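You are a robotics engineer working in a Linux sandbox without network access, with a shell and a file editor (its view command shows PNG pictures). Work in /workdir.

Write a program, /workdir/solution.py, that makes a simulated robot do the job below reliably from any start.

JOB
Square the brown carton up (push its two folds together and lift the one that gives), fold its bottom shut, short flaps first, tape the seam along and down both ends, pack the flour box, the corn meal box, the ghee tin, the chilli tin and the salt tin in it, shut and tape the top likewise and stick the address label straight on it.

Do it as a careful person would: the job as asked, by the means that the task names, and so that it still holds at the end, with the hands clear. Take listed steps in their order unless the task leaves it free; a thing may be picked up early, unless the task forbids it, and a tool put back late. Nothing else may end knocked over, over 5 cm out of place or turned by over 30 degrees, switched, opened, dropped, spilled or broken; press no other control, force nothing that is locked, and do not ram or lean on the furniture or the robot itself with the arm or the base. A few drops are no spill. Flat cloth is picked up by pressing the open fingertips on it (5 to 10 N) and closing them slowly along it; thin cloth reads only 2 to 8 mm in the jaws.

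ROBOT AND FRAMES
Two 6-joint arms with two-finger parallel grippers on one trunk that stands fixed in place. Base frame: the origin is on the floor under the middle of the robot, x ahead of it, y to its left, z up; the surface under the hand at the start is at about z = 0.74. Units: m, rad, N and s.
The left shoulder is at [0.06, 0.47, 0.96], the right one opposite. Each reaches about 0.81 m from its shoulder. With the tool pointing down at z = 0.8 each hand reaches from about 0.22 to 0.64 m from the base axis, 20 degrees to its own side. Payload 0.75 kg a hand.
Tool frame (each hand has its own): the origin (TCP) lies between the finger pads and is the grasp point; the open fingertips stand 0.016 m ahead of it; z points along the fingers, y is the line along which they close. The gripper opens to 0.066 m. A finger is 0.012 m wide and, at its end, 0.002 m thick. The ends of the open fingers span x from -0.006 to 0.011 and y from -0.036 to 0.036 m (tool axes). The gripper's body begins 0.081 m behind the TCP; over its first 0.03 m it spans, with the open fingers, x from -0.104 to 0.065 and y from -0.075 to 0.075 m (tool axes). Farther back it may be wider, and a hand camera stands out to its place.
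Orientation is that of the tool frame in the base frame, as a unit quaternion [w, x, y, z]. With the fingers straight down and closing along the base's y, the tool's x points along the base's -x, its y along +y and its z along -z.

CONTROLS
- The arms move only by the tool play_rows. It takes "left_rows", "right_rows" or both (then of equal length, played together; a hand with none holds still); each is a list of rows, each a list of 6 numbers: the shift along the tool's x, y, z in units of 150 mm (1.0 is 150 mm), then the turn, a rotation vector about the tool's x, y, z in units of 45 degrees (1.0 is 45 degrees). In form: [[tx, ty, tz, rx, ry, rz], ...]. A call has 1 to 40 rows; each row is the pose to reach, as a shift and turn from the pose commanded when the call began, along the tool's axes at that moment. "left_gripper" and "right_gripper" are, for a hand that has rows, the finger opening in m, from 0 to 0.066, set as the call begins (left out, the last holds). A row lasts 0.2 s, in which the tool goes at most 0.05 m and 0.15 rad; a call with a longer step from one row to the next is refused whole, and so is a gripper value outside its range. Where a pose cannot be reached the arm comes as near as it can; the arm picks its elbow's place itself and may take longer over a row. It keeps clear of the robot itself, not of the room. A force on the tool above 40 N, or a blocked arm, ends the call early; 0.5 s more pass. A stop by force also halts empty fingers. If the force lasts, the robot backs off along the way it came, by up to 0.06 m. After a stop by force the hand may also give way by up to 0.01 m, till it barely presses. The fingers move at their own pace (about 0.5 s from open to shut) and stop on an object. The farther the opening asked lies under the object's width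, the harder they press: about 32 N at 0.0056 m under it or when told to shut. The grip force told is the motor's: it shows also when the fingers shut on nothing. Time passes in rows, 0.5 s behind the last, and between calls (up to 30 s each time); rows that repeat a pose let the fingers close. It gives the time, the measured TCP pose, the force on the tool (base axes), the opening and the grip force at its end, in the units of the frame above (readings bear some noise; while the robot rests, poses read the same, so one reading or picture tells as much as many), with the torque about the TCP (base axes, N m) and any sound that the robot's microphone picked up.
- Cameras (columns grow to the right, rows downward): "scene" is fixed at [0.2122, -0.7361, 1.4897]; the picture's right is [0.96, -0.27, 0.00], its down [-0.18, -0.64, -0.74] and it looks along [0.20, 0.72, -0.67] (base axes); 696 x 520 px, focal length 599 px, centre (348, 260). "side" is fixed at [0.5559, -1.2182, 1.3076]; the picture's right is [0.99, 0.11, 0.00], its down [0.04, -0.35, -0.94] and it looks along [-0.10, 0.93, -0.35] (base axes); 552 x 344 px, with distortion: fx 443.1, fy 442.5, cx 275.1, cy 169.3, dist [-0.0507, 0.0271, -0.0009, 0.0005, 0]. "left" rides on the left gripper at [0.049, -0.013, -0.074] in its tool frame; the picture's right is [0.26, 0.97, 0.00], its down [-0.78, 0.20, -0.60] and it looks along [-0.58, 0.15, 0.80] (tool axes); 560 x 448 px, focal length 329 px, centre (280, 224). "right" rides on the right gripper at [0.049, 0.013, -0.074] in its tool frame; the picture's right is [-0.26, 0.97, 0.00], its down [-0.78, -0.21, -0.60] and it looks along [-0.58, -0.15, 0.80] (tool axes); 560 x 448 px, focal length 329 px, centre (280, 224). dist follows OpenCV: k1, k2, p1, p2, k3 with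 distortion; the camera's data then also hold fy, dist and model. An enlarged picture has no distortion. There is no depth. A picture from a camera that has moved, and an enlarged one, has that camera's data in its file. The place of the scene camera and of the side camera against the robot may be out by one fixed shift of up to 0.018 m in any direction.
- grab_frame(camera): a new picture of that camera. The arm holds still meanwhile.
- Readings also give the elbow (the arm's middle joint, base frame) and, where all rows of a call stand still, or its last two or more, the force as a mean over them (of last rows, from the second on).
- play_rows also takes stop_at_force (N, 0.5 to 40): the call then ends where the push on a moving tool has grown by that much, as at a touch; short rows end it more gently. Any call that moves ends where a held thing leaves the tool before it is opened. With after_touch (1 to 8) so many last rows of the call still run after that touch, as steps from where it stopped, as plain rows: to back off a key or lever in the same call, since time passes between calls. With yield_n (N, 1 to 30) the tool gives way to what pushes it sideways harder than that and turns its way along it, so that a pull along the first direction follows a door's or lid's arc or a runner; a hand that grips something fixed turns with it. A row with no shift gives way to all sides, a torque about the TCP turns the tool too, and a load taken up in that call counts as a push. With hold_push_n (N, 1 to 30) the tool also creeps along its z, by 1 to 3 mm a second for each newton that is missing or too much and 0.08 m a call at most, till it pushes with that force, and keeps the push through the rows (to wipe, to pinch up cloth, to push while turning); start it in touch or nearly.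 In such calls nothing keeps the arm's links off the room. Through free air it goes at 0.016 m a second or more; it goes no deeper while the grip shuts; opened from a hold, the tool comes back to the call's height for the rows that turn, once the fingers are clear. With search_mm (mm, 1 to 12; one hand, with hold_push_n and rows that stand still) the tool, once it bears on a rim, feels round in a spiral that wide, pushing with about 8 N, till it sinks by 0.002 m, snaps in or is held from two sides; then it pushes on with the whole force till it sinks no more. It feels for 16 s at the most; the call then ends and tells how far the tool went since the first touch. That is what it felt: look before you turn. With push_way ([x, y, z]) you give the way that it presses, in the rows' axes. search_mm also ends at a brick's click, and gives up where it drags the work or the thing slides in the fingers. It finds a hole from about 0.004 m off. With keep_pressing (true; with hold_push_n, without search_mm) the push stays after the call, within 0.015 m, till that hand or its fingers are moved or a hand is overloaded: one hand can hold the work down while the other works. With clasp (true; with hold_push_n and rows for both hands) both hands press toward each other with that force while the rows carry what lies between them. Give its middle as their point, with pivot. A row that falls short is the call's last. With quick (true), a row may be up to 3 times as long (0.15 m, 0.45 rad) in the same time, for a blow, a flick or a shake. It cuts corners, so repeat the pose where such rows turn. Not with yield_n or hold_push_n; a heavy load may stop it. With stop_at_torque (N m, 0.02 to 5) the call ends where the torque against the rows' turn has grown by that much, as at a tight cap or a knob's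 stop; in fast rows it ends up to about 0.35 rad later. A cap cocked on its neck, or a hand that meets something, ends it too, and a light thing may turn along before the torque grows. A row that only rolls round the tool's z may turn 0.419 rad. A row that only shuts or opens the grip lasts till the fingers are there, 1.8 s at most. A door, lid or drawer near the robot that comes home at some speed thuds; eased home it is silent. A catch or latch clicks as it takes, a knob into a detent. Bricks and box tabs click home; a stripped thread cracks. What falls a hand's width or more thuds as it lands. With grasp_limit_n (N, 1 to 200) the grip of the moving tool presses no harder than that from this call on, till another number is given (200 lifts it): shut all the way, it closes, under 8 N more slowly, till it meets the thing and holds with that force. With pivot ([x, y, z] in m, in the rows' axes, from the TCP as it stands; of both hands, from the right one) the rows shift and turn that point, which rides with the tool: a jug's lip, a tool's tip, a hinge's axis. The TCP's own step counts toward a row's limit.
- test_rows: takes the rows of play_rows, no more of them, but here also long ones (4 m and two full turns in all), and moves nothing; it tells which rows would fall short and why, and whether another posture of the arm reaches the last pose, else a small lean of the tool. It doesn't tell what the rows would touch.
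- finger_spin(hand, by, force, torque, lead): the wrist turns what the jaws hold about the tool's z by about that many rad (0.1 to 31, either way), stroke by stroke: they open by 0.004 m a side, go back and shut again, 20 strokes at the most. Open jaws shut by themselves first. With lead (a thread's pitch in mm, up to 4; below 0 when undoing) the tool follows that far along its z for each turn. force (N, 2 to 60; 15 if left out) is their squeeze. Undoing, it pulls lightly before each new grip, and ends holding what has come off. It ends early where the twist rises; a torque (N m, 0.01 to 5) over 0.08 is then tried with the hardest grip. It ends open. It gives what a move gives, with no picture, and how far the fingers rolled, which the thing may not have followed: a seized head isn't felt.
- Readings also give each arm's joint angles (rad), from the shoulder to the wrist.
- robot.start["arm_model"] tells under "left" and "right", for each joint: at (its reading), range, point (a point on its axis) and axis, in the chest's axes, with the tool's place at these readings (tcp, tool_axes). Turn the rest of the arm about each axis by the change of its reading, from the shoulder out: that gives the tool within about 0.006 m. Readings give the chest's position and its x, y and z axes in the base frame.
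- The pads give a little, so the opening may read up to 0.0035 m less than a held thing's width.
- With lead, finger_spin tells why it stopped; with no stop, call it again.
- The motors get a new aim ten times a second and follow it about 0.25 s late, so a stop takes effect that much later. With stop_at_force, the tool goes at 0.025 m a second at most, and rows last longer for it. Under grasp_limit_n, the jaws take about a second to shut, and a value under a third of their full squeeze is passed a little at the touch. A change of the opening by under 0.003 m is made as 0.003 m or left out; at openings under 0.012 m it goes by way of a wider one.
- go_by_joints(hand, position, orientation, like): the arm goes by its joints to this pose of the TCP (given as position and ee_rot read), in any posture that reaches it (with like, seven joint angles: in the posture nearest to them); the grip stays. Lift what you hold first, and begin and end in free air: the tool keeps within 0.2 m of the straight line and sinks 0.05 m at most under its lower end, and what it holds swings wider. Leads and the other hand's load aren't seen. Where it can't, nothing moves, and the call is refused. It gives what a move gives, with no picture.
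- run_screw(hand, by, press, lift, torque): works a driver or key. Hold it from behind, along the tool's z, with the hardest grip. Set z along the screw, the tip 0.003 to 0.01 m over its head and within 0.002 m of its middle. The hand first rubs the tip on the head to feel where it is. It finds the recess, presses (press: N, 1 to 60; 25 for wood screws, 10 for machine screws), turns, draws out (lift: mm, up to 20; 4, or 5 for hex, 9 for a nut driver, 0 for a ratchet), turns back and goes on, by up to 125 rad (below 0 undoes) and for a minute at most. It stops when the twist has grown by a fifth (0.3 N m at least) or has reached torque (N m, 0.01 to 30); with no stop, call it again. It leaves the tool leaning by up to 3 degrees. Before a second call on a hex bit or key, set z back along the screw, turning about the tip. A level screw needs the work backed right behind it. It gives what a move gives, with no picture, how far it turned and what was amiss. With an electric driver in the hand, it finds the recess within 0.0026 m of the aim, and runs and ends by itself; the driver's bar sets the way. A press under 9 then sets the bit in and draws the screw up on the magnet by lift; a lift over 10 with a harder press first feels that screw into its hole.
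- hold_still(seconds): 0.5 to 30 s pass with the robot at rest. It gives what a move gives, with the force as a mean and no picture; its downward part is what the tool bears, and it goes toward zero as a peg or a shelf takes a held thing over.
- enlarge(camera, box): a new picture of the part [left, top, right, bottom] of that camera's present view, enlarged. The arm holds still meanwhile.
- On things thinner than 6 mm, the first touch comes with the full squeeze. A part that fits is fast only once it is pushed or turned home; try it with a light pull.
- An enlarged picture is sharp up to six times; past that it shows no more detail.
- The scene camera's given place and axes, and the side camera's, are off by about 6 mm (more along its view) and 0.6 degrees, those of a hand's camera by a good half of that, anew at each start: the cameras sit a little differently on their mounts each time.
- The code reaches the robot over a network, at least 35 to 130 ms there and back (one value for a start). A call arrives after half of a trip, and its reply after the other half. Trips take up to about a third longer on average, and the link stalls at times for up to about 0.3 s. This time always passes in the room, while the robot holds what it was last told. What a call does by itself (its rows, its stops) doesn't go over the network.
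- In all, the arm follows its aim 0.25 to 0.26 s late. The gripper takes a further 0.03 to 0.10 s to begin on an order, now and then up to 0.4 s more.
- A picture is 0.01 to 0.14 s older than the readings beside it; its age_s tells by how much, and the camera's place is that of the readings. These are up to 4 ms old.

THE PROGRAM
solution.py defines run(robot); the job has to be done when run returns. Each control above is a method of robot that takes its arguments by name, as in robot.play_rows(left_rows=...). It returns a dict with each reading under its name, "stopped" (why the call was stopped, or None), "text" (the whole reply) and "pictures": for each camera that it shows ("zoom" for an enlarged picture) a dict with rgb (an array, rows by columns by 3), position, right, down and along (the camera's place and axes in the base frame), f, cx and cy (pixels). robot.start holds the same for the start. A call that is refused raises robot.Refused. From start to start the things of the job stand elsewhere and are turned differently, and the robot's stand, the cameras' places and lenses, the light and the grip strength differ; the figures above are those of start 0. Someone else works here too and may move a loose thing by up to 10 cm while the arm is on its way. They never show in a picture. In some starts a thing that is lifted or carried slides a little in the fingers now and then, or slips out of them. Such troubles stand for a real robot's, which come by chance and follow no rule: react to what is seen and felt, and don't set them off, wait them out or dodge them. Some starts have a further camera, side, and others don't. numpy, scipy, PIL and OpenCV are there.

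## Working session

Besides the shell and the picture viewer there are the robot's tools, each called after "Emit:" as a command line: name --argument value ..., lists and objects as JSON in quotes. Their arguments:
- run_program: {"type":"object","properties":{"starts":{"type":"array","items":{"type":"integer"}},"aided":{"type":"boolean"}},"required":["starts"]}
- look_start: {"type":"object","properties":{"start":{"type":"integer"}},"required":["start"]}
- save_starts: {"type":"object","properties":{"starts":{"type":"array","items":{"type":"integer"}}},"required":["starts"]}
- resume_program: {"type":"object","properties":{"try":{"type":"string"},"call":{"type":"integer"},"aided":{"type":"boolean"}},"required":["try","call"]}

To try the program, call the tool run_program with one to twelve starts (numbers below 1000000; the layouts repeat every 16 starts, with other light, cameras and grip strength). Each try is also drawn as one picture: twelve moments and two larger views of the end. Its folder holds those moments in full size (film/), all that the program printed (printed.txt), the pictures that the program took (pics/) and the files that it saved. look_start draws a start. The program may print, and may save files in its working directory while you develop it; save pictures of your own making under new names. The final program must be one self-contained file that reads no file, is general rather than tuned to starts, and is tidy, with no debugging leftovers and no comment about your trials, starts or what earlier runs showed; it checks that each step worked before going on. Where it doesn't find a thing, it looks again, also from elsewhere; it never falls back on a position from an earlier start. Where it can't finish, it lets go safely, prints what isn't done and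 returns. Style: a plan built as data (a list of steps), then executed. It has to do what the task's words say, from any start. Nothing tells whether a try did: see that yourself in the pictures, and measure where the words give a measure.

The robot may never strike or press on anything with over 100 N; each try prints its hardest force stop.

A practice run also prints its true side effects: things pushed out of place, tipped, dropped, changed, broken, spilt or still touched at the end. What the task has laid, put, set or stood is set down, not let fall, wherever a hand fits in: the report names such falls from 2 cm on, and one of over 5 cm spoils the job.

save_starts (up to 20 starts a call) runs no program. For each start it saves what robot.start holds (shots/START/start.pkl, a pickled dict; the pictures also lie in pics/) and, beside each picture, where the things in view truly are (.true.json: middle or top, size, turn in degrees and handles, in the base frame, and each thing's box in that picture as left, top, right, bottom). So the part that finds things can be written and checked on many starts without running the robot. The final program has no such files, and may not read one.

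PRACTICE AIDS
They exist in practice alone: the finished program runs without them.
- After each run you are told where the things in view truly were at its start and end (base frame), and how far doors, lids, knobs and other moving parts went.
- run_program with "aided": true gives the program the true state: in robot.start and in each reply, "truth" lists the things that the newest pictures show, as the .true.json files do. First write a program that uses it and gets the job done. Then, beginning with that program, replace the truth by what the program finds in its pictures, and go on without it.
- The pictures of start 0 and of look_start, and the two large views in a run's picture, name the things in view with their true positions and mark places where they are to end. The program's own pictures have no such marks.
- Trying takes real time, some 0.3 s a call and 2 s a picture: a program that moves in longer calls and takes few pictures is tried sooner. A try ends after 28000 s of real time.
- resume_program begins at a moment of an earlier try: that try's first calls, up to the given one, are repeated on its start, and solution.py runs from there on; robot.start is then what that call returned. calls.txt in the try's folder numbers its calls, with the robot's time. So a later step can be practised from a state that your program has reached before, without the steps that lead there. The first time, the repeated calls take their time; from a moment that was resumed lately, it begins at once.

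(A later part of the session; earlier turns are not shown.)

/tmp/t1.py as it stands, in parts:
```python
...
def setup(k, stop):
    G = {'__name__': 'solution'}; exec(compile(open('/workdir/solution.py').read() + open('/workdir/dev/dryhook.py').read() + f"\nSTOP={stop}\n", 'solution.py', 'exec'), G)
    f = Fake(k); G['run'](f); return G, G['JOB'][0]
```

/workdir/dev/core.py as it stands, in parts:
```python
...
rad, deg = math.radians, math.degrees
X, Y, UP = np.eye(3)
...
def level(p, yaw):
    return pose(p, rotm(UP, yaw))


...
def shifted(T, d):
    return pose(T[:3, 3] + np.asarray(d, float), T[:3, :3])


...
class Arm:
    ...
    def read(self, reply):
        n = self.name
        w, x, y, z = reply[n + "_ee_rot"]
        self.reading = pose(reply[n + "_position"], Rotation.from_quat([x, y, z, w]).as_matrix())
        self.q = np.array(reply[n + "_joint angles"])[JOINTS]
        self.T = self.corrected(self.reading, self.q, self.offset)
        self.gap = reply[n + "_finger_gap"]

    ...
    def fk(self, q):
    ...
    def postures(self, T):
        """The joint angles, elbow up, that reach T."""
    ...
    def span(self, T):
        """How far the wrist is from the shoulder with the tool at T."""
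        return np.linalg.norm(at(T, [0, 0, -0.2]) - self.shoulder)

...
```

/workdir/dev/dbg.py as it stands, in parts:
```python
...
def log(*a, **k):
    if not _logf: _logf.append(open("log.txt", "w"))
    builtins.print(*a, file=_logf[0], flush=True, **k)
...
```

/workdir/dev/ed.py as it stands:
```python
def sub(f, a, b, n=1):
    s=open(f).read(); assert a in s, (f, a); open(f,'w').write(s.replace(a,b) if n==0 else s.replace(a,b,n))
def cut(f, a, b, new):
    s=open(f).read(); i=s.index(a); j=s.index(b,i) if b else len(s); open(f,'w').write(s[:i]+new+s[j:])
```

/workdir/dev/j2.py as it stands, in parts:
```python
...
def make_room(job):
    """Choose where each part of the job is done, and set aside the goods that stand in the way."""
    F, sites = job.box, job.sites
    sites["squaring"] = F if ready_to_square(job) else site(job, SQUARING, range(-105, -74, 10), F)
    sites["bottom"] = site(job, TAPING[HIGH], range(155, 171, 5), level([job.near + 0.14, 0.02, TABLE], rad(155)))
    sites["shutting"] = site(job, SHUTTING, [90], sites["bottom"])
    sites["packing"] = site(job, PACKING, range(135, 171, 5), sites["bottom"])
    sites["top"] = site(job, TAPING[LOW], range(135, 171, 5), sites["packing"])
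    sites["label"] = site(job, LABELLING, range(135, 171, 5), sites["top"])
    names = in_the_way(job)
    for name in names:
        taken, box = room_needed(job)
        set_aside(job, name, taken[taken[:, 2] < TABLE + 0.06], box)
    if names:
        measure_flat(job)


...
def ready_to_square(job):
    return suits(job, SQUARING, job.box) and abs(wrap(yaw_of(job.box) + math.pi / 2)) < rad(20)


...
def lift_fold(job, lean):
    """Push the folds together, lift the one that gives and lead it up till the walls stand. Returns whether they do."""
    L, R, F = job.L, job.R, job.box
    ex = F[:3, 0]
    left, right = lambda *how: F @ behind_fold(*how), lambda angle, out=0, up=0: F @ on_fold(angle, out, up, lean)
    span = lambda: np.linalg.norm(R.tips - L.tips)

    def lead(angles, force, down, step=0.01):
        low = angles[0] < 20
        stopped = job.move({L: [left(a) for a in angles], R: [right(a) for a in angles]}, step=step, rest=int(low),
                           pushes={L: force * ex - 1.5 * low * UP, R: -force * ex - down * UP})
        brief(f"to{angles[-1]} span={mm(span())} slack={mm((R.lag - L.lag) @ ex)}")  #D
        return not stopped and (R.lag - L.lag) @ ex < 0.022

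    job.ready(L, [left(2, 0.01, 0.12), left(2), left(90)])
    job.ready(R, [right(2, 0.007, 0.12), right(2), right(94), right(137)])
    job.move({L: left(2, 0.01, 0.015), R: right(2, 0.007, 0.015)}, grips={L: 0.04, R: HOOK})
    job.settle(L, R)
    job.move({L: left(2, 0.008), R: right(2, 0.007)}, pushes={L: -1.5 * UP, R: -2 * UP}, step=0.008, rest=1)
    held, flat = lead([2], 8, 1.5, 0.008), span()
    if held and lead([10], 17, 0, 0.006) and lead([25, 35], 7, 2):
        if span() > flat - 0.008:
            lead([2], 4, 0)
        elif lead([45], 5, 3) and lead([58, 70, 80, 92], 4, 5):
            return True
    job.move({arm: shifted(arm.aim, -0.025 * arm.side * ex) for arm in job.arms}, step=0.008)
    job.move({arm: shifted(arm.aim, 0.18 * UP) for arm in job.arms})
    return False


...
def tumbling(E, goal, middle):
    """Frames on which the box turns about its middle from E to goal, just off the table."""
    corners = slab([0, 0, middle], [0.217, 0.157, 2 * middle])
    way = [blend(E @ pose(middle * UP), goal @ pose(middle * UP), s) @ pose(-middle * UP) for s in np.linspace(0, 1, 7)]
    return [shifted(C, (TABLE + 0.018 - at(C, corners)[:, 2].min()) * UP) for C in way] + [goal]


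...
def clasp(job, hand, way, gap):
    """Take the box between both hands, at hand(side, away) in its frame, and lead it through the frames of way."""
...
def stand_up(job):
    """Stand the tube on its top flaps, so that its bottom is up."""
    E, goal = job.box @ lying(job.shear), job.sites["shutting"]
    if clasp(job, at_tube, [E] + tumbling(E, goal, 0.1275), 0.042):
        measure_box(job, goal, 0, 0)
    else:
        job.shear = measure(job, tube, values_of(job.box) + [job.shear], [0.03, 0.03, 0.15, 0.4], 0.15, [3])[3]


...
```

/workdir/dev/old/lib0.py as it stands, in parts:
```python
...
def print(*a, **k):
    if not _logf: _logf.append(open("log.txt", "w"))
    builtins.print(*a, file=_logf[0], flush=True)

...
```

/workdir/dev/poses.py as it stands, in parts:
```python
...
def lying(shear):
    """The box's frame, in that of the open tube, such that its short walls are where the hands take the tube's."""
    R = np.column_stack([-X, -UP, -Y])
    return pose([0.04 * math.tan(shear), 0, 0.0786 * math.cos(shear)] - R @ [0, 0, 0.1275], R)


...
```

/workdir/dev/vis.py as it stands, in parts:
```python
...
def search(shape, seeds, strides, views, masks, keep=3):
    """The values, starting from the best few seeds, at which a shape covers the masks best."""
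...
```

```bash
cd /workdir/dev; cat vis.py; cat vt.py lg sec dr; cat /tmp/t1.py
```

```text
# ---------------------------------------------------------------- pictures

def ramp(v, low, high):
    return np.clip((v - low) / (high - low), 0, 1)


class View:
    """A picture, its colours measured against grey, and its camera."""

    def __init__(self, picture, arm=None):
        self.rgb, self.arm = picture["rgb"], arm
        self.camera = camera_pose(picture)
        self.f, self.centre = picture["f"], np.array([picture["cx"], picture["cy"]])
        if arm is not None:
            self.reading, self.q, self.mount = arm.reading, arm.q, inv(arm.reading) @ self.camera
            self.camera = self.placed(arm.offset, arm.lens)
        smooth = cv2.GaussianBlur(self.rgb.astype(np.float32), (0, 0), 0.8)
        r, g, b = np.moveaxis(np.log(smooth + 8), 2, 0)
        light, warm, green = smooth.mean(2), r - b, g - (r + b) / 2
        grey = (np.abs(warm - 0.03) < 0.2) & (np.abs(green) < 0.08) & (light > 70) & (light < 240)
        usual = [np.median(v[grey]) for v in (light, warm, green)] if grey.sum() > 500 else [130.0, 0.0, 0.0]
        self.light, self.warm, self.green = light / usual[0], warm - usual[1], green - usual[2]
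        dark = (self.light < 0.55) & (np.abs(self.warm) < 0.17) & (np.abs(self.green) < 0.08) | (smooth.max(2) < 0.38 * usual[0])
        self.hidden = cv2.dilate(cv2.morphologyEx(dark.astype(np.uint8), cv2.MORPH_OPEN, np.ones((7, 7))), np.ones((7, 7)))

    def placed(self, offset, lens):
        """The pose of a hand's camera if the joints' readings and its mount are out by so much."""
        return self.arm.corrected(self.reading, self.q, offset) @ twist(lens) @ self.mount

    def colour(self, name):
        """How much (0 to 1) each pixel has of this colour."""
        w, g = self.warm, self.green
        if name == "brown":
            return ramp(w, 0.12, 0.42) * ramp(g + 0.06 * w, -0.06, -0.02) * ramp(0.25 * w - g, -0.05, -0.01)
        if name == "orange":
            return ramp(w, 0.66, 0.9) * ramp(g, -0.08, -0.03) * ramp(0.26 * w - g, -0.02, 0.03)
        if name == "red":
            return ramp(w, 0.15, 0.55) * ramp(-g - 0.15 * w, -0.02, 0.04)
        if name == "yellow":
            return ramp(w, 0.3, 0.9) * ramp(g - 0.25 * w, -0.02, 0.03)
        if name == "blue":
            return ramp(-w, 0.12, 0.45) * ramp(-g, -0.25, -0.15)
        if name == "green":
            return ramp(g - 1.2 * np.maximum(w, 0), 0.1, 0.3)
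        coarse = cv2.resize(self.light, None, fx=0.125, fy=0.125, interpolation=cv2.INTER_AREA)
        n = 1 + 2 * math.ceil(0.006 * self.f / max(self.camera[2, 3] - TABLE - 0.06, 0.1))
        filled = cv2.morphologyEx(coarse, cv2.MORPH_CLOSE, np.ones((5, 5)))
        around = cv2.dilate(cv2.morphologyEx(filled, cv2.MORPH_OPEN, cv2.getStructuringElement(cv2.MORPH_ELLIPSE, (n, n))), np.ones((5, 5)))
        around = cv2.resize(np.maximum(around, 0.9), self.light.shape[::-1])
        return ramp(self.light / around, 1.0, 1.3) * ramp(-np.hypot(w, g), -0.35, -0.25)

    def pixels(self, points, camera=None):
        p = at(inv(self.camera if camera is None else camera), points)
        return self.centre + self.f * p[..., :2] / np.maximum(p[..., 2:], 0.02)

    def ground(self, pixels, z):
        """Where the rays through these pixels meet the height z."""
        u = (np.asarray(pixels, float) - self.centre) / self.f
        d = np.concatenate([u, np.ones_like(u[..., :1])], -1) @ self.camera[:3, :3].T
        return self.camera[:3, 3] + d * (z - self.camera[2, 3]) / np.minimum(d[..., 2:], -1e-3)

    def sample(self, image, pixels, outside=0.0):
        u = np.asarray(pixels, np.float32)
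        values = map_coordinates(image, [u[..., 1].ravel(), u[..., 0].ravel()], np.float32, order=1, cval=outside)
        return values.reshape(u.shape[:-1])

    def cover(self, solids, shrink=1, camera=None):
        """The picture of convex solids, and the pixels of their corners."""
        image = np.zeros([n // shrink for n in self.rgb.shape[:2]], np.uint8)
        u = self.pixels(np.concatenate(solids), camera)
        fixed = np.round(np.clip((u + 0.5) / shrink - 0.5, -4000, 4000) * 8).astype(np.int32)
        for corners in np.split(fixed, np.cumsum([len(solid) for solid in solids])[:-1]):
            cv2.fillConvexPoly(image, cv2.convexHull(corners), 1, shift=3)
        return image, u

    def outline(self, solids, camera=None, spacing=5):
        """Points along the outline of convex solids: the two corners that each lies between, its share, its normal."""
        cover, u = self.cover(solids, 1, camera)
        rims, first = [], 0
        for solid in solids:
            hull = first + cv2.convexHull(u[first:first + len(solid)].astype(np.float32), returnPoints=False)[:, 0]
            rims += zip(hull, np.roll(hull, -1))
            first += len(solid)
        rows = []
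        for i, j in rims:
            length = np.linalg.norm(u[j] - u[i])
            n = min(200, int(length / spacing + 0.7))
            rows += [(i, j, (k + 0.5) / n, (u[j, 1] - u[i, 1]) / length, (u[i, 0] - u[j, 0]) / length) for k in range(n)]
        rows = np.array(rows).reshape(-1, 5)
        i, j, t, normal = rows[:, 0].astype(int), rows[:, 1].astype(int), rows[:, 2:3], rows[:, 3:]
        p = u[i] * (1 - t) + u[j] * t
        free = sum(self.sample(cover, p + d * normal, 1) for d in (1.8, 4.5)) < 0.5
        free &= self.sample(cover, p - 3 * normal) > 0.5
        return i[free], j[free], t[free], normal[free]

    def edges(self, mask, points, normals, reach):
        """How far along each normal the mask ends, how sharply, and whether that place can be seen."""
        d = np.arange(-reach - 3, reach + 4)
        line = points[:, None] + d[:, None] * normals[:, None]
        profile, blind = self.sample(mask, line), self.sample(self.hidden, line, 1) > 0
        part = lambda v, k: v[:, 3 + k:v.shape[1] - 3 + k]
        fall = sum(w * (part(profile, -k) - part(profile, k)) for k, w in ((1, 0.4), (2, 0.35), (3, 0.25)))
        fall[part(blind, 0) | part(blind, 2) | part(blind, -2)] = 0
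        best = np.argmax(fall * (1 - 0.4 * (d[3:-3] / reach) ** 2), 1)
        a, b, c = (fall[np.arange(len(best)), np.clip(best + k, 0, 2 * reach)] for k in (-1, 0, 1))
        fine = np.clip(0.5 * (a - c) / np.minimum(a - 2 * b + c, -1e-3), -0.5, 0.5)
        return best - reach + fine, b, ~blind[:, reach + 3]


def fit(shape, guess, doubt, views, masks, reaches=(14, 10, 7, 5, 4, 4), cameras=None, start=None):
    """Adjust the values of a shape till its outline lies on the masks' edges; doubt is how far each may be from guess.

    Returns the values, the share of the visible outline that lies on an edge, and the number of such points."""
    guess, doubt = np.array(guess, float), np.array(doubt, float)
    cameras = cameras or (lambda values: [view.camera for view in views])
    x = guess if start is None else np.array(start, float)
    for reach in reaches:
        solids, places = shape(x), cameras(x)
        varied = [(np.concatenate(shape(x + d)), cameras(x + d)) for d in 1e-3 * np.diag(doubt)]
        slopes, offsets, weights, visible = [], [], [], 0
        for k, (view, mask) in enumerate(zip(views, masks)):
            i, j, t, normal = view.outline(solids, places[k])
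            u = np.array([view.pixels(corners, moved[k]) for corners, moved in [(np.concatenate(solids), places)] + varied])
            p = u[:, i] * (1 - t) + u[:, j] * t
            offset, sharpness, seen = view.edges(mask, p[0], normal, reach)
            slopes.append(1e3 * ((p[1:] - p[0]) * normal).sum(2).T)
            offsets.append(offset)
            weights.append(ramp(sharpness, 0.15, 0.45))
            visible += seen.sum()
        J, offset, weight = np.concatenate(slopes), np.concatenate(offsets), np.concatenate(weights)
        step = np.zeros(len(x))
        for width in (reach, 0.6 * reach, 0.4 * reach):
            w = weight / (1 + ((offset - J @ step) / width) ** 2) ** 2 / (0.75 * reach) ** 2
            step = np.linalg.solve(J.T @ (J * w[:, None]) + np.eye(len(x)), J.T @ (w * offset) - (x - guess) / doubt)
        x = x + step * doubt
    good = int(((np.abs(offset - J @ step) < 2.2) & (weight > 0.3)).sum())
    return x, good / max(visible, 1), good


def coverage(shape, views, masks):
    """A score, by a shape's values, of how much it covers of the masks and how little of the rest."""
    gains = [cv2.resize((2 * mask - 1) * (1 - view.hidden), None, fx=0.25, fy=0.25, interpolation=cv2.INTER_AREA)
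             for view, mask in zip(views, masks)]

    def score(x):
        solids = shape(x)
        return sum(float(gain[view.cover(solids, 4)[0] > 0].sum()) for view, gain in zip(views, gains))

    return score


def swing(score, x, hinges):
    """The values x, with the angles of these hinges changed where another one scores clearly better."""
    for i in hinges:
        tried = [np.r_[x[:i], rad(angle), x[i + 1:]] for angle in range(-70, 91, 10)]
        scores = np.array([score(values) for values in tried])
        if scores.max() > score(x) + 50:
            x = min(itertools.compress(tried, scores > scores.max() - 10), key=lambda values: abs(values[i] - x[i]))
    return x


def search(shape, seeds, strides, views, masks, keep=3):
    """The values, starting from the best few seeds, at which a shape covers the masks best."""
    score, found = coverage(shape, views, masks), []
    for best, x in sorted(((score(x), tuple(x)) for x in np.array(seeds, float)), reverse=True)[:keep]:
        steps = np.diag(strides)[np.nonzero(strides)]
        for scale in (1, 1, 0.5, 0.25):
            for _ in range(12):
                nearby = max((score(x + d), tuple(x + d)) for d in scale * np.vstack([steps, -steps]))
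                if nearby[0] <= best:
                    break
                best, x = nearby
        found.append((best, x))
    return [np.array(x) for _, x in sorted(found, reverse=True)]


def blobs(views, masks, z, size):
    """Where patches of the masks, about size across, lie if they are at the height z."""
    places = []
    for view, mask in zip(views, masks):
        solid = cv2.morphologyEx((mask > 0.5).astype(np.uint8), cv2.MORPH_CLOSE, np.ones((5, 5)))
        _, _, stats, middles = cv2.connectedComponentsWithStats(solid)
        for area, p in zip(stats[1:, 4], view.ground(middles[1:], z)):
            across = math.sqrt(area) * np.linalg.norm(p - view.camera[:3, 3]) / view.f
            if 0.35 * size < across < 3 * size and 0.1 < p[0] < 0.9 and abs(p[1]) < 0.85:
                places.append(p[:2])
    return places


# ---------------------------------------------------------------- shapes

LONG, SHORT, FLAP, BOARD, INSET = 0.21, 0.15, 0.077, 0.0036, 0.002
HINGE = {"long": 0.0505, "short": 0.0465}
CUBE = np.array([[i, j, k] for i in (0, 1) for j in (0, 1) for k in (0, 1)], float)
LYING = np.column_stack([X, UP, -Y])


def block(corner, *sides):
    return corner + CUBE @ np.array(sides)


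def slab(middle, size):
    return np.asarray(middle) + (CUBE - 0.5) * size


def drum(x, y, radius, low, high, corners=20):
    return np.array([[x, y, z] + radius * heading(a) for a in np.arange(corners) * 2 * math.pi / corners for z in (low, high)])


def carton(upper, lower, shear=0.0, stance=np.eye(3)):
    """The boards of the carton as it rests on the table.

    upper and lower are the flaps' angles, inward, at the walls toward -y, +x, +y and -x; shear leans the short walls."""
    across = SHORT * heading(math.pi / 2 - shear)
    posts = np.array([0 * X, LONG * X, LONG * X + across, across]) - (LONG * X + across) / 2
    boards = []
    for k, kind in enumerate(("long", "short") * 2):
        a, side = posts[k], posts[(k + 1) % 4] - posts[k]
        u, h = unit(side), HINGE[kind]
        out = np.array([u[1], -u[0], 0])
        boards.append(block(a - h * UP, side, BOARD * out, 2 * h * UP))
        for way, angle in ((UP, upper[k]), (-UP, lower[k])):
            c, s = math.cos(angle), math.sin(angle)
            n = c * out + s * way
            boards.append(block(a + INSET * u + h * way + BOARD / 2 * (out - n), side - 2 * INSET * u, BOARD * n, FLAP * (c * way - s * out)))
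    boards = np.array(boards) @ stance.T
    return boards - boards[..., 2].min() * UP


def placed(solids):
    """The shape of solids that stand on the table at x, y and yaw."""
    return lambda v: [at(level([v[0], v[1], TABLE], v[2]), solid) for solid in solids]


FLAT = carton([0] * 4, [0] * 4, rad(88), LYING)
GUN_RED = [slab([-0.0893, -0.0167, 0], [0.1285, 0.021, 0.03]), drum(0.0353, 0.0100, 0.037, 0.024, 0.0255)]
Thing = collections.namedtuple("Thing", "colour solids size turns")
THINGS = {
    "flour box": Thing("blue", [slab([0, 0, 0.021], [0.10, 0.054, 0.042])], (0.10, 0.054, 0.042), range(0, 180, 30)),
    "corn meal box": Thing("yellow", [slab([0, 0, 0.021], [0.10, 0.054, 0.042])], (0.10, 0.054, 0.042), range(0, 180, 30)),
    "ghee tin": Thing("green", [drum(0, 0, 0.0245, 0.041, 0.042)], (0.054, 0.054, 0.042), [0]),
    "chilli tin": Thing("red", [drum(0, 0, 0.0205, 0.035, 0.036)], (0.046, 0.046, 0.036), [0]),
    "salt tin": Thing("white", [drum(0, 0, 0.0215, 0.035, 0.036)], (0.046, 0.046, 0.036), [0]),
    "tape gun": Thing("red", [solid + 0.029 * UP for solid in GUN_RED], (0.307, 0.075, 0.058), range(0, 360, 20)),
    "label": Thing("white", [slab([0, 0, 0.075], [0.114, 0.076, 0.0004])], (0.114, 0.076, 0.075), range(-90, 90, 30)),
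}


def seen_as(name, view):
    """The view and the mask in which a thing shows; the label's feeder is dark but hides nothing."""
    if name == "label":
        view = copy.copy(view)
        view.hidden = 0 * view.hidden
    return view, view.colour(THINGS[name].colour)


def track(name, view, F):
    """The frame of a thing that is thought to be at F, or None if it isn't there."""
    thing, (view, mask) = THINGS[name], seen_as(name, view)
    shape = lambda v: [solid + (v[3] - TABLE) * UP for solid in placed(thing.solids)(v)]
    guess, doubt = np.array([*F[:2, 3], yaw_of(F), F[2, 3]]), [0.01, 0.01, 0.05 if len(thing.turns) > 1 else 1e-3, 0.004]
    found = []
    for dx, dy in itertools.product((0, -0.008, 0.008), repeat=2):
        found.append(fit(shape, guess, doubt, [view], [mask], (20, 14, 10, 7, 5, 5), start=guess + [dx, dy, 0, 0]))
        if found[-1][1] > 0.85:
            break
    x, share, n = max(found, key=lambda f: f[1])
    log("      track", name, mm(x[:2] - F[:2, 3]), round(deg(x[2] - yaw_of(F)), 1), mm(x[3] - F[2, 3]), round(share, 2), n, "view", view.n)  #D
    return level([*x[:2], F[2, 3]], x[2]) if share > 0.55 and n > 15 else None


def shows(name, view, F):
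    """Whether a good part of the place where a thing should be seen has its colour."""
    thing = THINGS[name]
    where = (view.cover([at(F, solid) for solid in thing.solids])[0] > 0) & (view.hidden == 0)
    log("      shows", name, round(float(view.colour(thing.colour)[where].mean()), 2), where.sum(), "view", view.n)  #D
    return where.sum() > 50 and view.colour(thing.colour)[where].mean() > 0.2


def find(name, views, allowed):
    """The frame of a thing, at a place that is allowed, from the view that shows it best; or None."""
    thing = THINGS[name]
    shape, turning, found = placed(thing.solids), len(thing.turns) > 1, []
    for view, mask in (seen_as(name, view) for view in views):
        seeds = [[*p, rad(a)] for p in blobs([view], [mask], TABLE + thing.size[2], thing.size[1]) if allowed(p) for a in thing.turns]
        for guess in search(shape, seeds, [0.012, 0.012, 0.15 * turning], [view], [mask], 5):
            x, share, n = fit(shape, guess, [0.02, 0.02, 0.2 if turning else 1e-3], [view], [mask], (8, 6, 4, 4, 3))
            whole = n / max(len(view.outline(shape(x), None)[0]), 1)
            u = (view.pixels(np.concatenate(shape(x))) - view.centre) / view.centre
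            if share > 0.7 and whole > 0.6 and n > 12 and np.abs(u).max() < 1.02 and allowed(x[:2]):
                found.append((whole - 0.3 * np.linalg.norm(u.mean(0)), tuple(x)))
    return level([*max(found)[1][:2], TABLE], max(found)[1][2]) if found else None


def table_edge(views, out, span, along, unseen):
    """How far along out the table reaches: the longest straight step in colour within span, or unseen if none shows."""
    ds = np.arange(*span, 0.003)
    grid = ds[:, None, None] * out + np.arange(*along, 0.01)[:, None] * np.abs(np.cross(out, UP)) + TABLE * UP
    steps = np.zeros(len(ds))
    for view in views:
        u = view.pixels(grid)
        grey = (np.hypot(view.warm, view.green) < 0.12) & (view.light > 0.6) & (view.hidden == 0)
        light, warm, table = (view.sample(v, u, np.nan) for v in (np.log(view.light + 0.05), view.warm, grey.astype(np.float32)))
        change = np.nan_to_num(np.hypot(light[4:] - light[:-4], 2 * (warm[4:] - warm[:-4])) * table[:-4])
        steps[2:-2] += (ramp(change, 0.08, 0.25) * (np.nan_to_num(warm[4:]) < 0.42)).sum(1)
    log("   edge", ds[np.argmax(steps)], steps.max(), np.median(steps))  #D
    return ds[np.argmax(steps)] if steps.max() > 40 + 5 * np.median(steps) else unseen
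import pickle, glob, json, sys, time
for f in ('core', 'vis'): exec(open(f'/workdir/dev/{f}.py').read())
def use(*fs):
    for f in fs: exec(open(f'/workdir/dev/{f}.py').read(), globals())
np.set_printoptions(precision=3, suppress=True, linewidth=200)
def mm(v): return str(np.round(np.asarray(v) * 1000).astype(int).tolist()).replace(', ', ',')
def log(*a, **k): pass
def runs(p): return sorted(glob.glob(f'/workdir/runs/{p}' + '*' * ('start' not in p)), key=lambda d: (d.split('_')[0], int(d.split('start')[1])))
def views(d, pick=lambda r: True):
    if '/' not in d: d = runs(d)[0]
    f = open(d + '/views.pkl', 'rb'); arms = {}
    for v in pickle.load(f):
        a = Arm.__new__(Arm); a.__dict__.update(v); arms[a.name] = a
    out = []
    while True:
        try: r = pickle.load(f)
        except EOFError: break
        if not pick(r): continue
        a = arms[r['arm']]; a.reading, a.q, a.offset, a.lens, a.gap = r['reading'], r['q'], r['offset'], r['lens'], r['gap']
        a.T = a.corrected(a.reading, a.q, a.offset)
        C = r['reading'] @ r['mount']
        v = View(dict(rgb=cv2.imdecode(np.frombuffer(r['rgb'], np.uint8), 1), f=r['f'], cx=r['centre'][0], cy=r['centre'][1], position=C[:3, 3], right=C[:3, 0], down=C[:3, 1], along=C[:3, 2]), a)
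        v.n, v.step, v.truth, v.fresh, v.T = r['n'], r['step'], r['truth'], r['fresh'], a.T; out.append(v)
    return out
def draw(view, solids, col=(0, 255, 0), im=None, k=1):
    im = cv2.resize(view.rgb, None, fx=k, fy=k, interpolation=cv2.INTER_CUBIC) if im is None else im
    u = view.pixels(np.concatenate(solids)); i, j, t, n = view.outline(solids, None, 3)
    for p in u[i] * (1 - t) + u[j] * t: cv2.circle(im, tuple(np.round(((p + 0.5) * k - 0.5) * 4).astype(int).tolist()), 2, col, -1, cv2.LINE_AA, 2)
    return im
def crop(view, im, p, r, size=200, k=1):
    u = (view.pixels(np.asarray(p)) + 0.5) * k - 0.5; s = size / (2 * k * r * view.f / np.linalg.norm(p - view.camera[:3, 3]))
    return cv2.warpAffine(im, np.array([[s, 0, size / 2 - s * u[0]], [0, s, size / 2 - s * u[1]]]), (size, size), flags=cv2.INTER_CUBIC)
def sheet(ims, cols, s=1.0, f='/tmp/m.png'):
    ims = [cv2.resize(i if i.dtype == np.uint8 else (np.clip(i, 0, 1) * 255).astype(np.uint8), None, fx=s, fy=s, interpolation=cv2.INTER_AREA) for i in ims]
    H, W = max(i.shape[0] for i in ims), max(i.shape[1] for i in ims)
    M = np.zeros((H * ((len(ims) + cols - 1) // cols), W * min(cols, len(ims)), 3), np.uint8)
    for k, im in enumerate(ims): M[k // cols * H:k // cols * H + im.shape[0], k % cols * W:k % cols * W + im.shape[1]] = im if im.ndim == 3 else im[..., None]
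    cv2.imwrite(f, M[:, :, ::-1])
#!/bin/bash
# lg [run prefix] [width]: a run's log
d=$(ls -d /workdir/runs/${1:-[0-9]}* | sort | tail -1); echo $d; sed -E 's/ (Bb|Bt|Fb|Ft|Lb|Lt|Rb|Rt)=-?[01]\b//g; s/ lag=//g' $d/log.txt | cut -c1-${2:-190}
#!/bin/bash
# sec run_dir_prefix step [width]
f=$(ls -d /workdir/runs/$1 | head -1)/log.txt; awk -v s="== $2 " 'index($0,"== ")==1{p=index($0,s)==1} p' $f | sed 's/  */ /g' | cut -c1-${3:-130}
#!/bin/bash
cd /workdir/dev; sed 's#/tmp/dry#/tmp/dry2#g' dry.py > /tmp/dry2.py
python3 dry.py 0 1 2 3 4 5 6 7 > /tmp/d1.txt 2>&1 &
python3 /tmp/dry2.py 8 9 10 11 12 13 14 15 > /tmp/d2.txt 2>&1; wait; cat /tmp/d1.txt /tmp/d2.txt
import sys, os
sys.argv = ['dry.py']
exec(open('/workdir/dev/dry.py').read())
def setup(k, stop):
    G = {'__name__': 'solution'}; exec(compile(open('/workdir/solution.py').read() + open('/workdir/dev/dryhook.py').read() + f"\nSTOP={stop}\n", 'solution.py', 'exec'), G)
    f = Fake(k); G['run'](f); return G, G['JOB'][0]
```

```bash
cd /workdir/dev; for s in 22 28 18; do ./sec 109_start$s 3 150 | grep -v "measure\|WALL" | cut -c1-120; done; grep -h "flat off\|calibrated" /workdir/runs/109_*/log.txt | grep calibrated | cut -c1-50
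```

```text
== 3 square the carton up (call 115, 195 s, view 41)
 slid L lag=[-4,2,-7] g=0.0 R lag=[-7,0,-6] g=0.0 Bt=0 C[437,165,742] y-105 t0 Fb=-0 L=2 Lb=0 Rb=-0 Rt=-0
 flat off by [13,-2] 0.1
 to2 span=354 slack=3 L lag=[-3,-2,-3] g=40.0 R lag=[1,-7,1] g=17.2 Bb=0 C[438,170,744] y-105 t1 L=2 Lb=0 Lt=0 Rb=-0 Rt=
 STOPPED stopped in row 6 (left hand): the arm was blocked (hand on something outside); the commanded pose is now the m 
 to10 span=354 slack=0 L lag=[0,0,0] g=40.0 R lag=[0,0,0] g=15.8 Bb=0 C[438,168,742] y-106 t0 L=2 Lb=0 Lt=-0 Rb=-0 Rt=0
 tube Bb=0 C[438,168,742] y-106 t0 Fb=0 L=2 Lb=0 Rb=-0
 CHECK FAILED square the carton up
 to2 span=332 slack=26 L lag=[3,10,-3] g=39.6 R lag=[3,-16,-7] g=15.8 Bb=0 Bt=0 C[433,156,742] y-105 t0 L=2 Lt=0 Rb=-0 R
 tube Bb=0 C[432,155,742] y-104 t0 Fb=0 L=2 Lb=0 Rb=-0
 CHECK FAILED square the carton up
 to2 span=353 slack=4 L lag=[-5,-2,-3] g=39.4 R lag=[2,-7,-2] g=16.8 Bb=0 C[436,158,742] y-104 t0 L=2 Lb=0 Lt=0 Rb=-0 Rt
 to10 span=352 slack=4 L lag=[-4,3,-3] g=39.4 R lag=[3,-3,4] g=19.3 Bb=0 C[435,154,742] y-104 t0 L=8 Lb=0 Lt=0 Rb=-0 Rt=
 to35 span=339 slack=3 L lag=[-4,1,-1] g=39.4 R lag=[3,-3,0] g=16.8 Bb=0 C[433,147,742] y-104 t0 L=35 Lb=0 Lt=0 Rb=-0 Rt
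 to45 span=332 slack=-1 L lag=[-5,1,-1] g=39.4 R lag=[4,-1,3] g=16.6 Bb=0 C[429,132,743] y-104 t0 L=43 Lb=0 Lt=0 Rb=-0 R
 to92 span=254 slack=-4 L lag=[-6,-4,0] g=39.4 R lag=[5,-2,-1] g=15.8 Bb=0 C[400,22,745] y-104 t2 L=91 Lb=0 Lt=0 Rb=-0 R
 press L lag=[1,5,-1] g=39.4 R lag=[6,-1,-1] g=16.0 Bb=0 C[395,12,746] y-103 t2 L=98 Lb=0 Lt=0 Rb=-0 Rt=0
 over L lag=[1,-4,-1] g=39.4 R lag=[1,2,-5] g=16.2 Bb=0 Bt=0 C[397,16,742] y-103 t0 Fb=0 Ft=0 Rb=-0 Rt=0
 back L lag=[0,-4,-3] g=39.4 R lag=[2,3,0] g=15.8 Bb=0 Bt=0 C[393,4,742] y-104 t0 Fb=0 Rb=-0 Rt=0
 free L lag=[0,-4,-4] g=39.4 R lag=[2,4,1] g=16.0 Bb=0 Bt=0 C[393,4,742] y-104 t0 L=91 Lt=0 Rb=-0 Rt=0
 tube Bb=0 Bt=0 C[393,4,742] y-104 t0 L=91 Lb=0 Rb=-0 Rt=0
== 3 square the carton up (call 95, 181 s, view 29)
 slid L lag=[-2,5,-9] g=0.0 R lag=[-7,1,-5] g=0.0 Bb=0 Bt=0 C[432,146,745] y-108 t2 Fb=-0 Ft=0 L=2 Lb=0 Lt=0
 flat off by [6,-2] -0.6
 to2 span=355 slack=2 L lag=[-1,-5,-1] g=39.6 R lag=[0,-8,-3] g=17.2 Bb=0 C[435,153,742] y-109 t0 L=2 Lb=0 Lt=0 Rb=0 Rt=
 STOPPED stopped in row 6 (left hand): the arm was blocked (hand on something outside); the commanded pose is now the m 
 to10 span=355 slack=0 L lag=[0,0,0] g=39.8 R lag=[0,0,0] g=16.7 Bb=0 C[435,149,743] y-109 t1 L=6 Lb=0 Lt=0 Rb=0 Rt=-0
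 tube Bb=0 C[436,149,742] y-109 t0 Fb=0 L=2 Lb=0 Rb=-0 Rt=-0
 CHECK FAILED square the carton up
 to2 span=356 slack=2 L lag=[-1,-4,-1] g=40.7 R lag=[0,-6,-3] g=16.7 Bb=0 C[437,155,742] y-109 t0 L=2 Lb=0 Lt=0 Rb=-0 Rt
 STOPPED stopped in row 6 (left hand): the arm was blocked (hand on something outside); the commanded pose is now the m 
 to10 span=355 slack=0 L lag=[0,0,0] g=40.9 R lag=[0,0,0] g=16.1 Bb=0 C[436,151,742] y-108 t0 L=7 Lb=0 Lt=0 Rb=-0 Rt=-0
 tube Bb=0 C[436,151,742] y-108 t0 Fb=0 L=2 Lb=0 Rb=-0 Rt=-0
 CHECK FAILED square the carton up
 to2 span=355 slack=2 L lag=[-4,-3,-1] g=40.9 R lag=[2,-7,-2] g=17.2 Bb=0 C[438,157,742] y-109 t0 L=2 Lb=0 Lt=0 Rb=0 Rt=
 to10 span=353 slack=2 L lag=[0,2,-1] g=40.9 R lag=[4,-2,7] g=19.8 Bb=0 C[435,152,742] y-109 t0 L=6 Lb=0 Lt=0 Rb=0 Rt=0
 to35 span=346 slack=-4 L lag=[-3,-4,1] g=41.4 R lag=[3,-1,2] g=16.9 Bb=0 C[435,150,744] y-109 t1 L=30 Lb=0 Lt=0 Rb=0 Rt
 to45 span=336 slack=-4 L lag=[-2,-2,1] g=41.1 R lag=[4,1,2] g=16.7 Bb=0 C[429,132,743] y-109 t0 L=43 Lb=0 Lt=0 Rb=0 Rt=
 to92 span=251 slack=2 L lag=[1,1,1] g=41.1 R lag=[4,-2,-2] g=15.6 Bb=0 C[388,17,747] y-108 t3 L=95 Lb=0 Lt=0 Rb=0 Rt=0
 press L lag=[2,1,1] g=41.1 R lag=[5,-1,-2] g=15.4 Bb=0 C[388,16,747] y-108 t3 L=98 Lb=0 Lt=0 Rb=0 Rt=0
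 over L lag=[3,-5,0] g=40.9 R lag=[1,1,-7] g=16.3 Bb=0 Bt=0 C[393,17,742] y-108 t0 Fb=0 Ft=0 Rb=0 Rt=0
 back L lag=[2,-5,-3] g=40.9 R lag=[2,3,-1] g=15.6 Bb=0 Bt=0 C[387,3,742] y-108 t0 Fb=0 Ft=0 Rb=0 Rt=0
 free L lag=[2,-5,-3] g=40.9 R lag=[2,5,2] g=16.1 Bb=0 Bt=0 C[387,3,742] y-108 t0 L=90 Lt=0 Rb=0 Rt=0
 tube Bb=0 Bt=0 C[387,3,742] y-108 t0 L=90 Lb=0 Rb=0 Rt=0
== 3 square the carton up (call 54, 110 s, view 22)
 slid L lag=[-5,0,-3] g=0.0 R lag=[-15,4,-8] g=0.0 Bb=0 C[365,203,742] y-93 t0 Fb=0 L=2 Lb=0 Rb=-0 Rt=-0
 flat off by [-6,2] -0.6
 to2 span=351 slack=6 L lag=[-3,-1,0] g=39.8 R lag=[2,-7,1] g=17.4 C[359,211,744] y-95 t1 L=2 Lb=0 Lt=0 Rb=0 Rt=0
 to10 span=349 slack=7 L lag=[-3,2,0] g=39.7 R lag=[3,-5,3] g=20.2 C[359,208,744] y-96 t1 L=9 Lb=0 Lt=0 Rb=0 Rt=0
 to35 span=345 slack=-3 L lag=[-4,-6,2] g=40.0 R lag=[5,-3,2] g=17.1 Bb=0 C[359,206,747] y-96 t0 L=30 Lb=0 Lt=0 Rb=0 Rt=
 to2 span=352 slack=5 L lag=[-3,4,0] g=39.4 R lag=[-2,-2,0] g=17.3 C[361,206,744] y-95 t1 L=3 Lb=0 Lt=0 Rb=0 Rt=0
 tube Bb=0 C[361,204,742] y-95 t0 Fb=0 L=4 Lb=0 Rb=0
 CHECK FAILED square the carton up
 to2 span=352 slack=5 L lag=[2,2,-1] g=39.7 R lag=[0,-3,0] g=17.1 C[363,207,745] y-96 t2 L=4 Lb=0 Lt=0 Rb=0 Rt=0
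 to10 span=350 slack=6 L lag=[1,2,-1] g=39.7 R lag=[-2,-4,0] g=19.0 C[364,206,745] y-95 t2 L=11 Lb=0 Lt=0 Rb=0 Rt=0
 to35 span=340 slack=2 L lag=[0,1,-1] g=39.8 R lag=[2,0,1] g=16.6 Bb=0 C[363,198,745] y-96 t2 L=36 Lb=0 Lt=0 Rb=-0 Rt=0
 to45 span=331 slack=0 L lag=[1,1,-1] g=39.8 R lag=[1,1,3] g=16.5 Bb=0 C[362,183,746] y-96 t2 L=45 Lb=0 Lt=0 Rb=-0 Rt=0
 to92 span=249 slack=1 L lag=[0,-1,-2] g=39.8 R lag=[2,-2,-2] g=15.7 Bb=0 C[350,69,750] y-97 t4 L=94 Lb=0 Lt=0 Rb=-0 Rt=
 press L lag=[0,1,-2] g=39.7 R lag=[2,-1,-2] g=15.4 Bb=0 C[350,68,750] y-97 t4 L=96 Lb=0 Lt=0 Rb=-0 Rt=0
 over L lag=[2,-5,-2] g=39.7 R lag=[-1,2,-7] g=16.2 Bb=0 Bt=0 C[351,63,742] y-95 t0 Fb=0 Ft=0 Rb=-0 Rt=0
 back L lag=[2,-5,-4] g=39.7 R lag=[1,3,-1] g=15.5 Bb=0 Bt=0 C[347,49,742] y-95 t0 Fb=0 Rb=-0 Rt=0
 free L lag=[2,-5,-4] g=39.7 R lag=[0,5,1] g=15.8 Bb=0 Bt=0 C[347,49,742] y-95 t0 L=91 Rb=-0 Rt=0
 tube Bb=0 Bt=0 C[347,49,742] y-95 t0 L=91 Lb=0 Rb=-0 Rt=0
   calibrated [ 0.372  0.017 -1.572] 0.93 2317 [5,
   calibrated [ 0.364  0.131 -1.567] 0.98 2718 [1,
   calibrated [ 0.38   0.133 -1.394] 0.98 2722 [-7
   calibrated [ 0.477  0.033 -1.568] 0.98 2650 [-7
   calibrated [ 0.454  0.066 -1.819] 0.95 2518 [6,
   calibrated [ 0.397  0.06  -1.911] 0.99 2534 [1,
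   calibrated [ 0.438  0.105 -1.564] 0.96 2604 [4,
   calibrated [ 0.429  0.025 -1.64 ] 0.96 2577 [-6
   calibrated [ 0.365  0.04  -1.942] 0.99 2499 [16
   calibrated [ 0.483  0.113 -1.419] 0.98 2531 [12
   calibrated [ 0.41   0.073 -2.967] 0.95 2258 [-5
   calibrated [ 0.519  0.118 -1.585] 0.98 2566 [5,
```

```bash
cd /workdir/dev; ./b; cat > /tmp/q1.py <<'E'
exec(open('/tmp/t1.py').read())
import re, glob
G, job = setup(0, 0)
for d in sorted(glob.glob('/workdir/runs/10[1-9]_*')):
    txt = open(d + '/log.txt').read().splitlines()
    for i, l in enumerate(txt):
        m = re.search(r'to10 span.*C\[(-?\d+),(-?\d+),\d+\] y(-?\d+).* L=(\d+)', l)
        if not m: continue
        x, y, a, w = map(int, m.groups()); a = np.radians(a)
        F = G['level']([x / 1000 + 0.075 * np.cos(a), y / 1000 + 0.075 * np.sin(a), 0.74], a); out = []
        for arm, T in ((job.L, F @ G['behind_fold'](10)), (job.R, F @ G['on_fold'](10))):
            qs = [q for q in arm.postures(T) if q[4] > 0]
            q = qs[0]; Fk, p, ln = arm.fk(q)
            out.append(np.abs(np.cross(ln, G['at'](Fk, [0, 0, 0.016]) - p) @ F[:3, 0] * 17 / G['STIFFNESS'])[[0, 3]].round(3))
        print(d[14:], x, y, round(np.degrees(a)), 'wall', w, out, 'STOP' * ('STOPPED' in txt[i - 1]))
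E
python3 /tmp/q1.py 2>&1 | grep wall | awk '{print}' | sort -k7,7 | cut -c1-110 | tail -45
```

```text
109_start19 357 189 -85 wall 9 [array([0.071, 0.049]), array([0.092, 0.071])] 
106_start15 407 143 -84 wall 11 [array([0.081, 0.058]), array([0.107, 0.083])] 
101_start2 354 204 -94 wall 9 [array([0.082, 0.057]), array([0.064, 0.05 ])] 
109_start18 359 208 -96 wall 9 [array([0.085, 0.06 ]), array([0.059, 0.046])] 
109_start18 364 206 -95 wall 11 [array([0.085, 0.06 ]), array([0.064, 0.049])] 
106_start4 411 144 -86 wall 10 [array([0.086, 0.061]), array([0.103, 0.079])] 
109_start24 415 174 -94 wall 9 [array([0.098, 0.071]), array([0.081, 0.063])] 
109_start25 430 130 -94 wall 9 [array([0.103, 0.075]), array([0.086, 0.066])] 
106_start0 438 132 -95 wall 8 [array([0.106, 0.077]), array([0.085, 0.066])] 
109_start26 385 117 -105 wall 9 [array([0.106, 0.077]), array([0.042, 0.034])] 
101_start0 444 142 -95 wall 8 [array([0.108, 0.078]), array([0.086, 0.067])] 
106_start11 446 144 -95 wall 9 [array([0.108, 0.079]), array([0.087, 0.067])] 
106_start9 443 126 -96 wall 9 [array([0.109, 0.08 ]), array([0.083, 0.065])] 
106_start13 449 133 -96 wall 9 [array([0.11 , 0.081]), array([0.085, 0.066])] 
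101_start13 446 132 -96 wall 9 [array([0.11, 0.08]), array([0.084, 0.065])] 
109_start27 452 144 -96 wall 8 [array([0.111, 0.081]), array([0.085, 0.066])] 
101_start11 457 134 -96 wall 9 [array([0.112, 0.082]), array([0.087, 0.067])] 
101_start14 441 169 -103 wall 8 [array([0.115, 0.084]), array([0.059, 0.046])] 
106_start14 438 172 -104 wall 7 [array([0.115, 0.084]), array([0.055, 0.043])] 
109_start22 435 154 -104 wall 8 [array([0.115, 0.084]), array([0.056, 0.043])] 
109_start30 441 180 -104 wall 8 [array([0.115, 0.084]), array([0.056, 0.043])] 
101_start12 434 150 -106 wall 6 [array([0.117, 0.086]), array([0.049, 0.039])] 
101_start6 442 165 -105 wall 8 [array([0.117, 0.086]), array([0.054, 0.042])] 
109_start22 438 168 -106 wall 2 [array([0.117, 0.085]), array([0.049, 0.038])] STOP
109_start23 418 130 -109 wall 8 [array([0.117, 0.086]), array([0.037, 0.029])] 
101_start7 419 131 -109 wall 8 [array([0.118, 0.086]), array([0.038, 0.03 ])] 
106_start5 474 113 -97 wall 9 [array([0.119, 0.087]), array([0.089, 0.069])] 
109_start28 436 151 -108 wall 7 [array([0.119, 0.087]), array([0.043, 0.034])] STOP
109_start21 474 117 -98 wall 9 [array([0.12 , 0.088]), array([0.086, 0.067])] 
109_start28 435 149 -109 wall 6 [array([0.12 , 0.088]), array([0.04 , 0.031])] STOP
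109_start28 435 152 -109 wall 6 [array([0.12 , 0.088]), array([0.04 , 0.031])] 
```

```bash
cd /workdir/dev; cat > /tmp/e.py <<'E'
exec(open('ed.py').read())
sub('j2.py', '''    if held and lead([10], 17, 0, 0.006) and lead([25, 35], 7, 2):
        if span() > flat - 0.008:''', '''    lever = max(abs(np.cross(arm.tips - arm.points[0], ex)[2]) for arm in job.arms)
    if held and lead([10], min(17, 6.9 / lever), 0, 0.006) and lead([25, 35], 7, 2):
        if span() > flat - 0.004:''')
sub('j2.py', 'range(-105, -74, 10)', 'range(-97, -82, 7)')
sub('j2.py', 'math.pi / 2)) < rad(20)', 'math.pi / 2)) < rad(13)')
sub('j2.py', '''    if clasp(job, at_tube, [E] + tumbling(E, goal, 0.1275), 0.042):''', '''    square = level(job.box[:3, 3], -math.pi / 2) @ lying(job.shear)
    if clasp(job, at_tube, [E, shifted(E, 0.018 * UP)] + tumbling(square, goal, 0.1275), 0.042):''')
E
python3 /tmp/e.py; ./b 'RESUME="109_start28"' STOP=4; ./dr | cut -c1-200
```

```text
start 0: 74 calls, 191 s 4 == 5 fold the bottom's short f
start 1: 61 calls, 169 s 2 == 5 fold the bottom's short f
start 2: 44 calls, 125 s 0 == 5 fold the bottom's short f
start 3: 44 calls, 121 s 0 == 5 fold the bottom's short f
start 4: 60 calls, 163 s 2 == 5 fold the bottom's short f
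start 5: 60 calls, 164 s 2 == 5 fold the bottom's short f
start 6: 75 calls, 197 s 4 == 5 fold the bottom's short f
start 7: 45 calls, 126 s 0 == 5 fold the bottom's short f
start 8: 45 calls, 125 s 0 == 5 fold the bottom's short f
start 9: 74 calls, 192 s 4 == 5 fold the bottom's short f
start 10: 75 calls, 193 s 4 == 5 fold the bottom's short f
start 11: 45 calls, 127 s 0 == 5 fold the bottom's short f
start 12: 75 calls, 195 s 4 == 5 fold the bottom's short f
start 13: 75 calls, 196 s 4 == 5 fold the bottom's short f
start 14: 61 calls, 164 s 2 == 5 fold the bottom's short f
start 15: 60 calls, 164 s 2 == 5 fold the bottom's short f
```

Emit:
resume_program --try "109_start28" --call 157 --aided true

```text
start 28: the program ran to its end; ended at 395 s after 17 calls; force stops 0; side effects: none; picture: runs/113_start28/film.png
truly, at the start (base frame, m): brown carton middle [0.478, 0.088, 0.742], turned -170.0 degrees; flour box middle [0.501, 0.315, 0.761], turned -61.0 degrees; brown carton inside top [0.47, 0.132, 0.818], turned -170.0 degrees; corn meal box middle [0.394, 0.485, 0.761], turned 35.0 degrees; ghee tin middle [0.35, 0.37, 0.761], turned 138.0 degrees; chilli tin middle [0.609, 0.354, 0.758], turned -66.0 degrees; salt tin middle [0.268, 0.235, 0.758], turned 142.0 degrees; address label middle [0.428, -0.421, 0.815], turned -100.0 degrees; brown carton back top flap middle [0.346, -0.026, 0.751], turned to 0.0 degrees (shut 90.0, open 0.0); brown carton back wall middle [0.33, 0.061, 0.751], turned to 178.0 degrees (shut 90.0, open 0.0); brown carton front top flap middle [0.494, 0.001, 0.742], turned to 0.0 degrees (shut 90.0, open 0.0); brown carton left top flap middle [0.523, 0.01, 0.748], turned to 0.0 degrees (shut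 90.0, open 0.0); brown carton back bottom flap middle [0.314, 0.149, 0.751], turned to 0.0 degrees (shut 90.0, open 0.0); brown carton left wall middle [0.508, 0.093, 0.748], turned to 2.0 degrees (shut 90.0, open 0.0); brown carton front bottom flap middle [0.462, 0.175, 0.742], turned to 0.0 degrees (shut 90.0, open 0.0); brown carton left bottom flap middle [0.492, 0.177, 0.748], turned to 0.0 degrees (shut 90.0, open 0.0)
truly, at the end (base frame, m): brown carton middle [0.281, 0.022, 0.866], turned -91.0 degrees; flour box middle [0.553, 0.467, 0.761], turned -61.0 degrees; brown carton inside top [0.358, 0.02, 0.911], turned -91.0 degrees; corn meal box middle [0.394, 0.485, 0.761], turned 35.0 degrees; ghee tin middle [0.35, 0.37, 0.761], turned 138.0 degrees; chilli tin middle [0.609, 0.354, 0.758], turned -66.0 degrees; salt tin middle [0.285, 0.449, 0.758], turned 140.0 degrees; address label middle [0.428, -0.421, 0.815], turned -100.0 degrees; brown carton right bottom flap middle [0.355, -0.085, 0.951], turned to 0.0 degrees (shut 90.0, open 0.0); brown carton left bottom flap middle [0.36, 0.128, 0.951], turned to 0.4 degrees (shut 90.0, open 0.0); brown carton front bottom flap middle [0.281, 0.022, 0.955], turned to 0.1 degrees (shut 90.0, open 0.0); brown carton right wall middle [0.355, -0.085, 0.866], turned to 91.2 degrees (shut 90.0, open 0.0); brown carton left wall middle [0.36, 0.128, 0.866], turned to 91.2 degrees (shut 90.0, open 0.0); brown carton back bottom flap middle [0.434, 0.022, 0.955], turned to 0.1 degrees (shut 90.0, open 0.0); brown carton left top flap middle [0.36, 0.128, 0.782], turned to 0.0 degrees (shut 90.0, open 0.0); brown carton right top flap middle [0.355, -0.085, 0.782], turned to 0.0 degrees (shut 90.0, open 0.0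)
truly, parts that move: brown carton back top flap turns from 90 (shut) to 0 (open) degrees: 0 at the start, 0 to 0.4 on the way, 0.4 at the end; brown carton back wall turns from 90 (shut) to 0 (open) degrees: 178 at the start, 88.8 to 178 on the way, 88.8 at the end; brown carton front top flap turns from 90 (shut) to 0 (open) degrees: 0 at the start, 0 to 0 on the way, 0 at the end; brown carton left top flap turns from 90 (shut) to 0 (open) degrees: 0 at the start, 0 to 0 on the way, 0 at the end; brown carton back bottom flap turns from 90 (shut) to 0 (open) degrees: 0 at the start, 0 to 0.1 on the way, 0.1 at the end; brown carton left wall turns from 90 (shut) to 0 (open) degrees: 2 at the start, 2 to 91.2 on the way, 91.2 at the end; brown carton front bottom flap turns from 90 (shut) to 0 (open) degrees: 0 at the start, 0 to 0.1 on the way, 0.1 at the end; brown carton left bottom flap turns from 90 (shut) to 0 (open) degrees: 0 at the start, 0 to 0.4 on the way, 0.4 at the end
```

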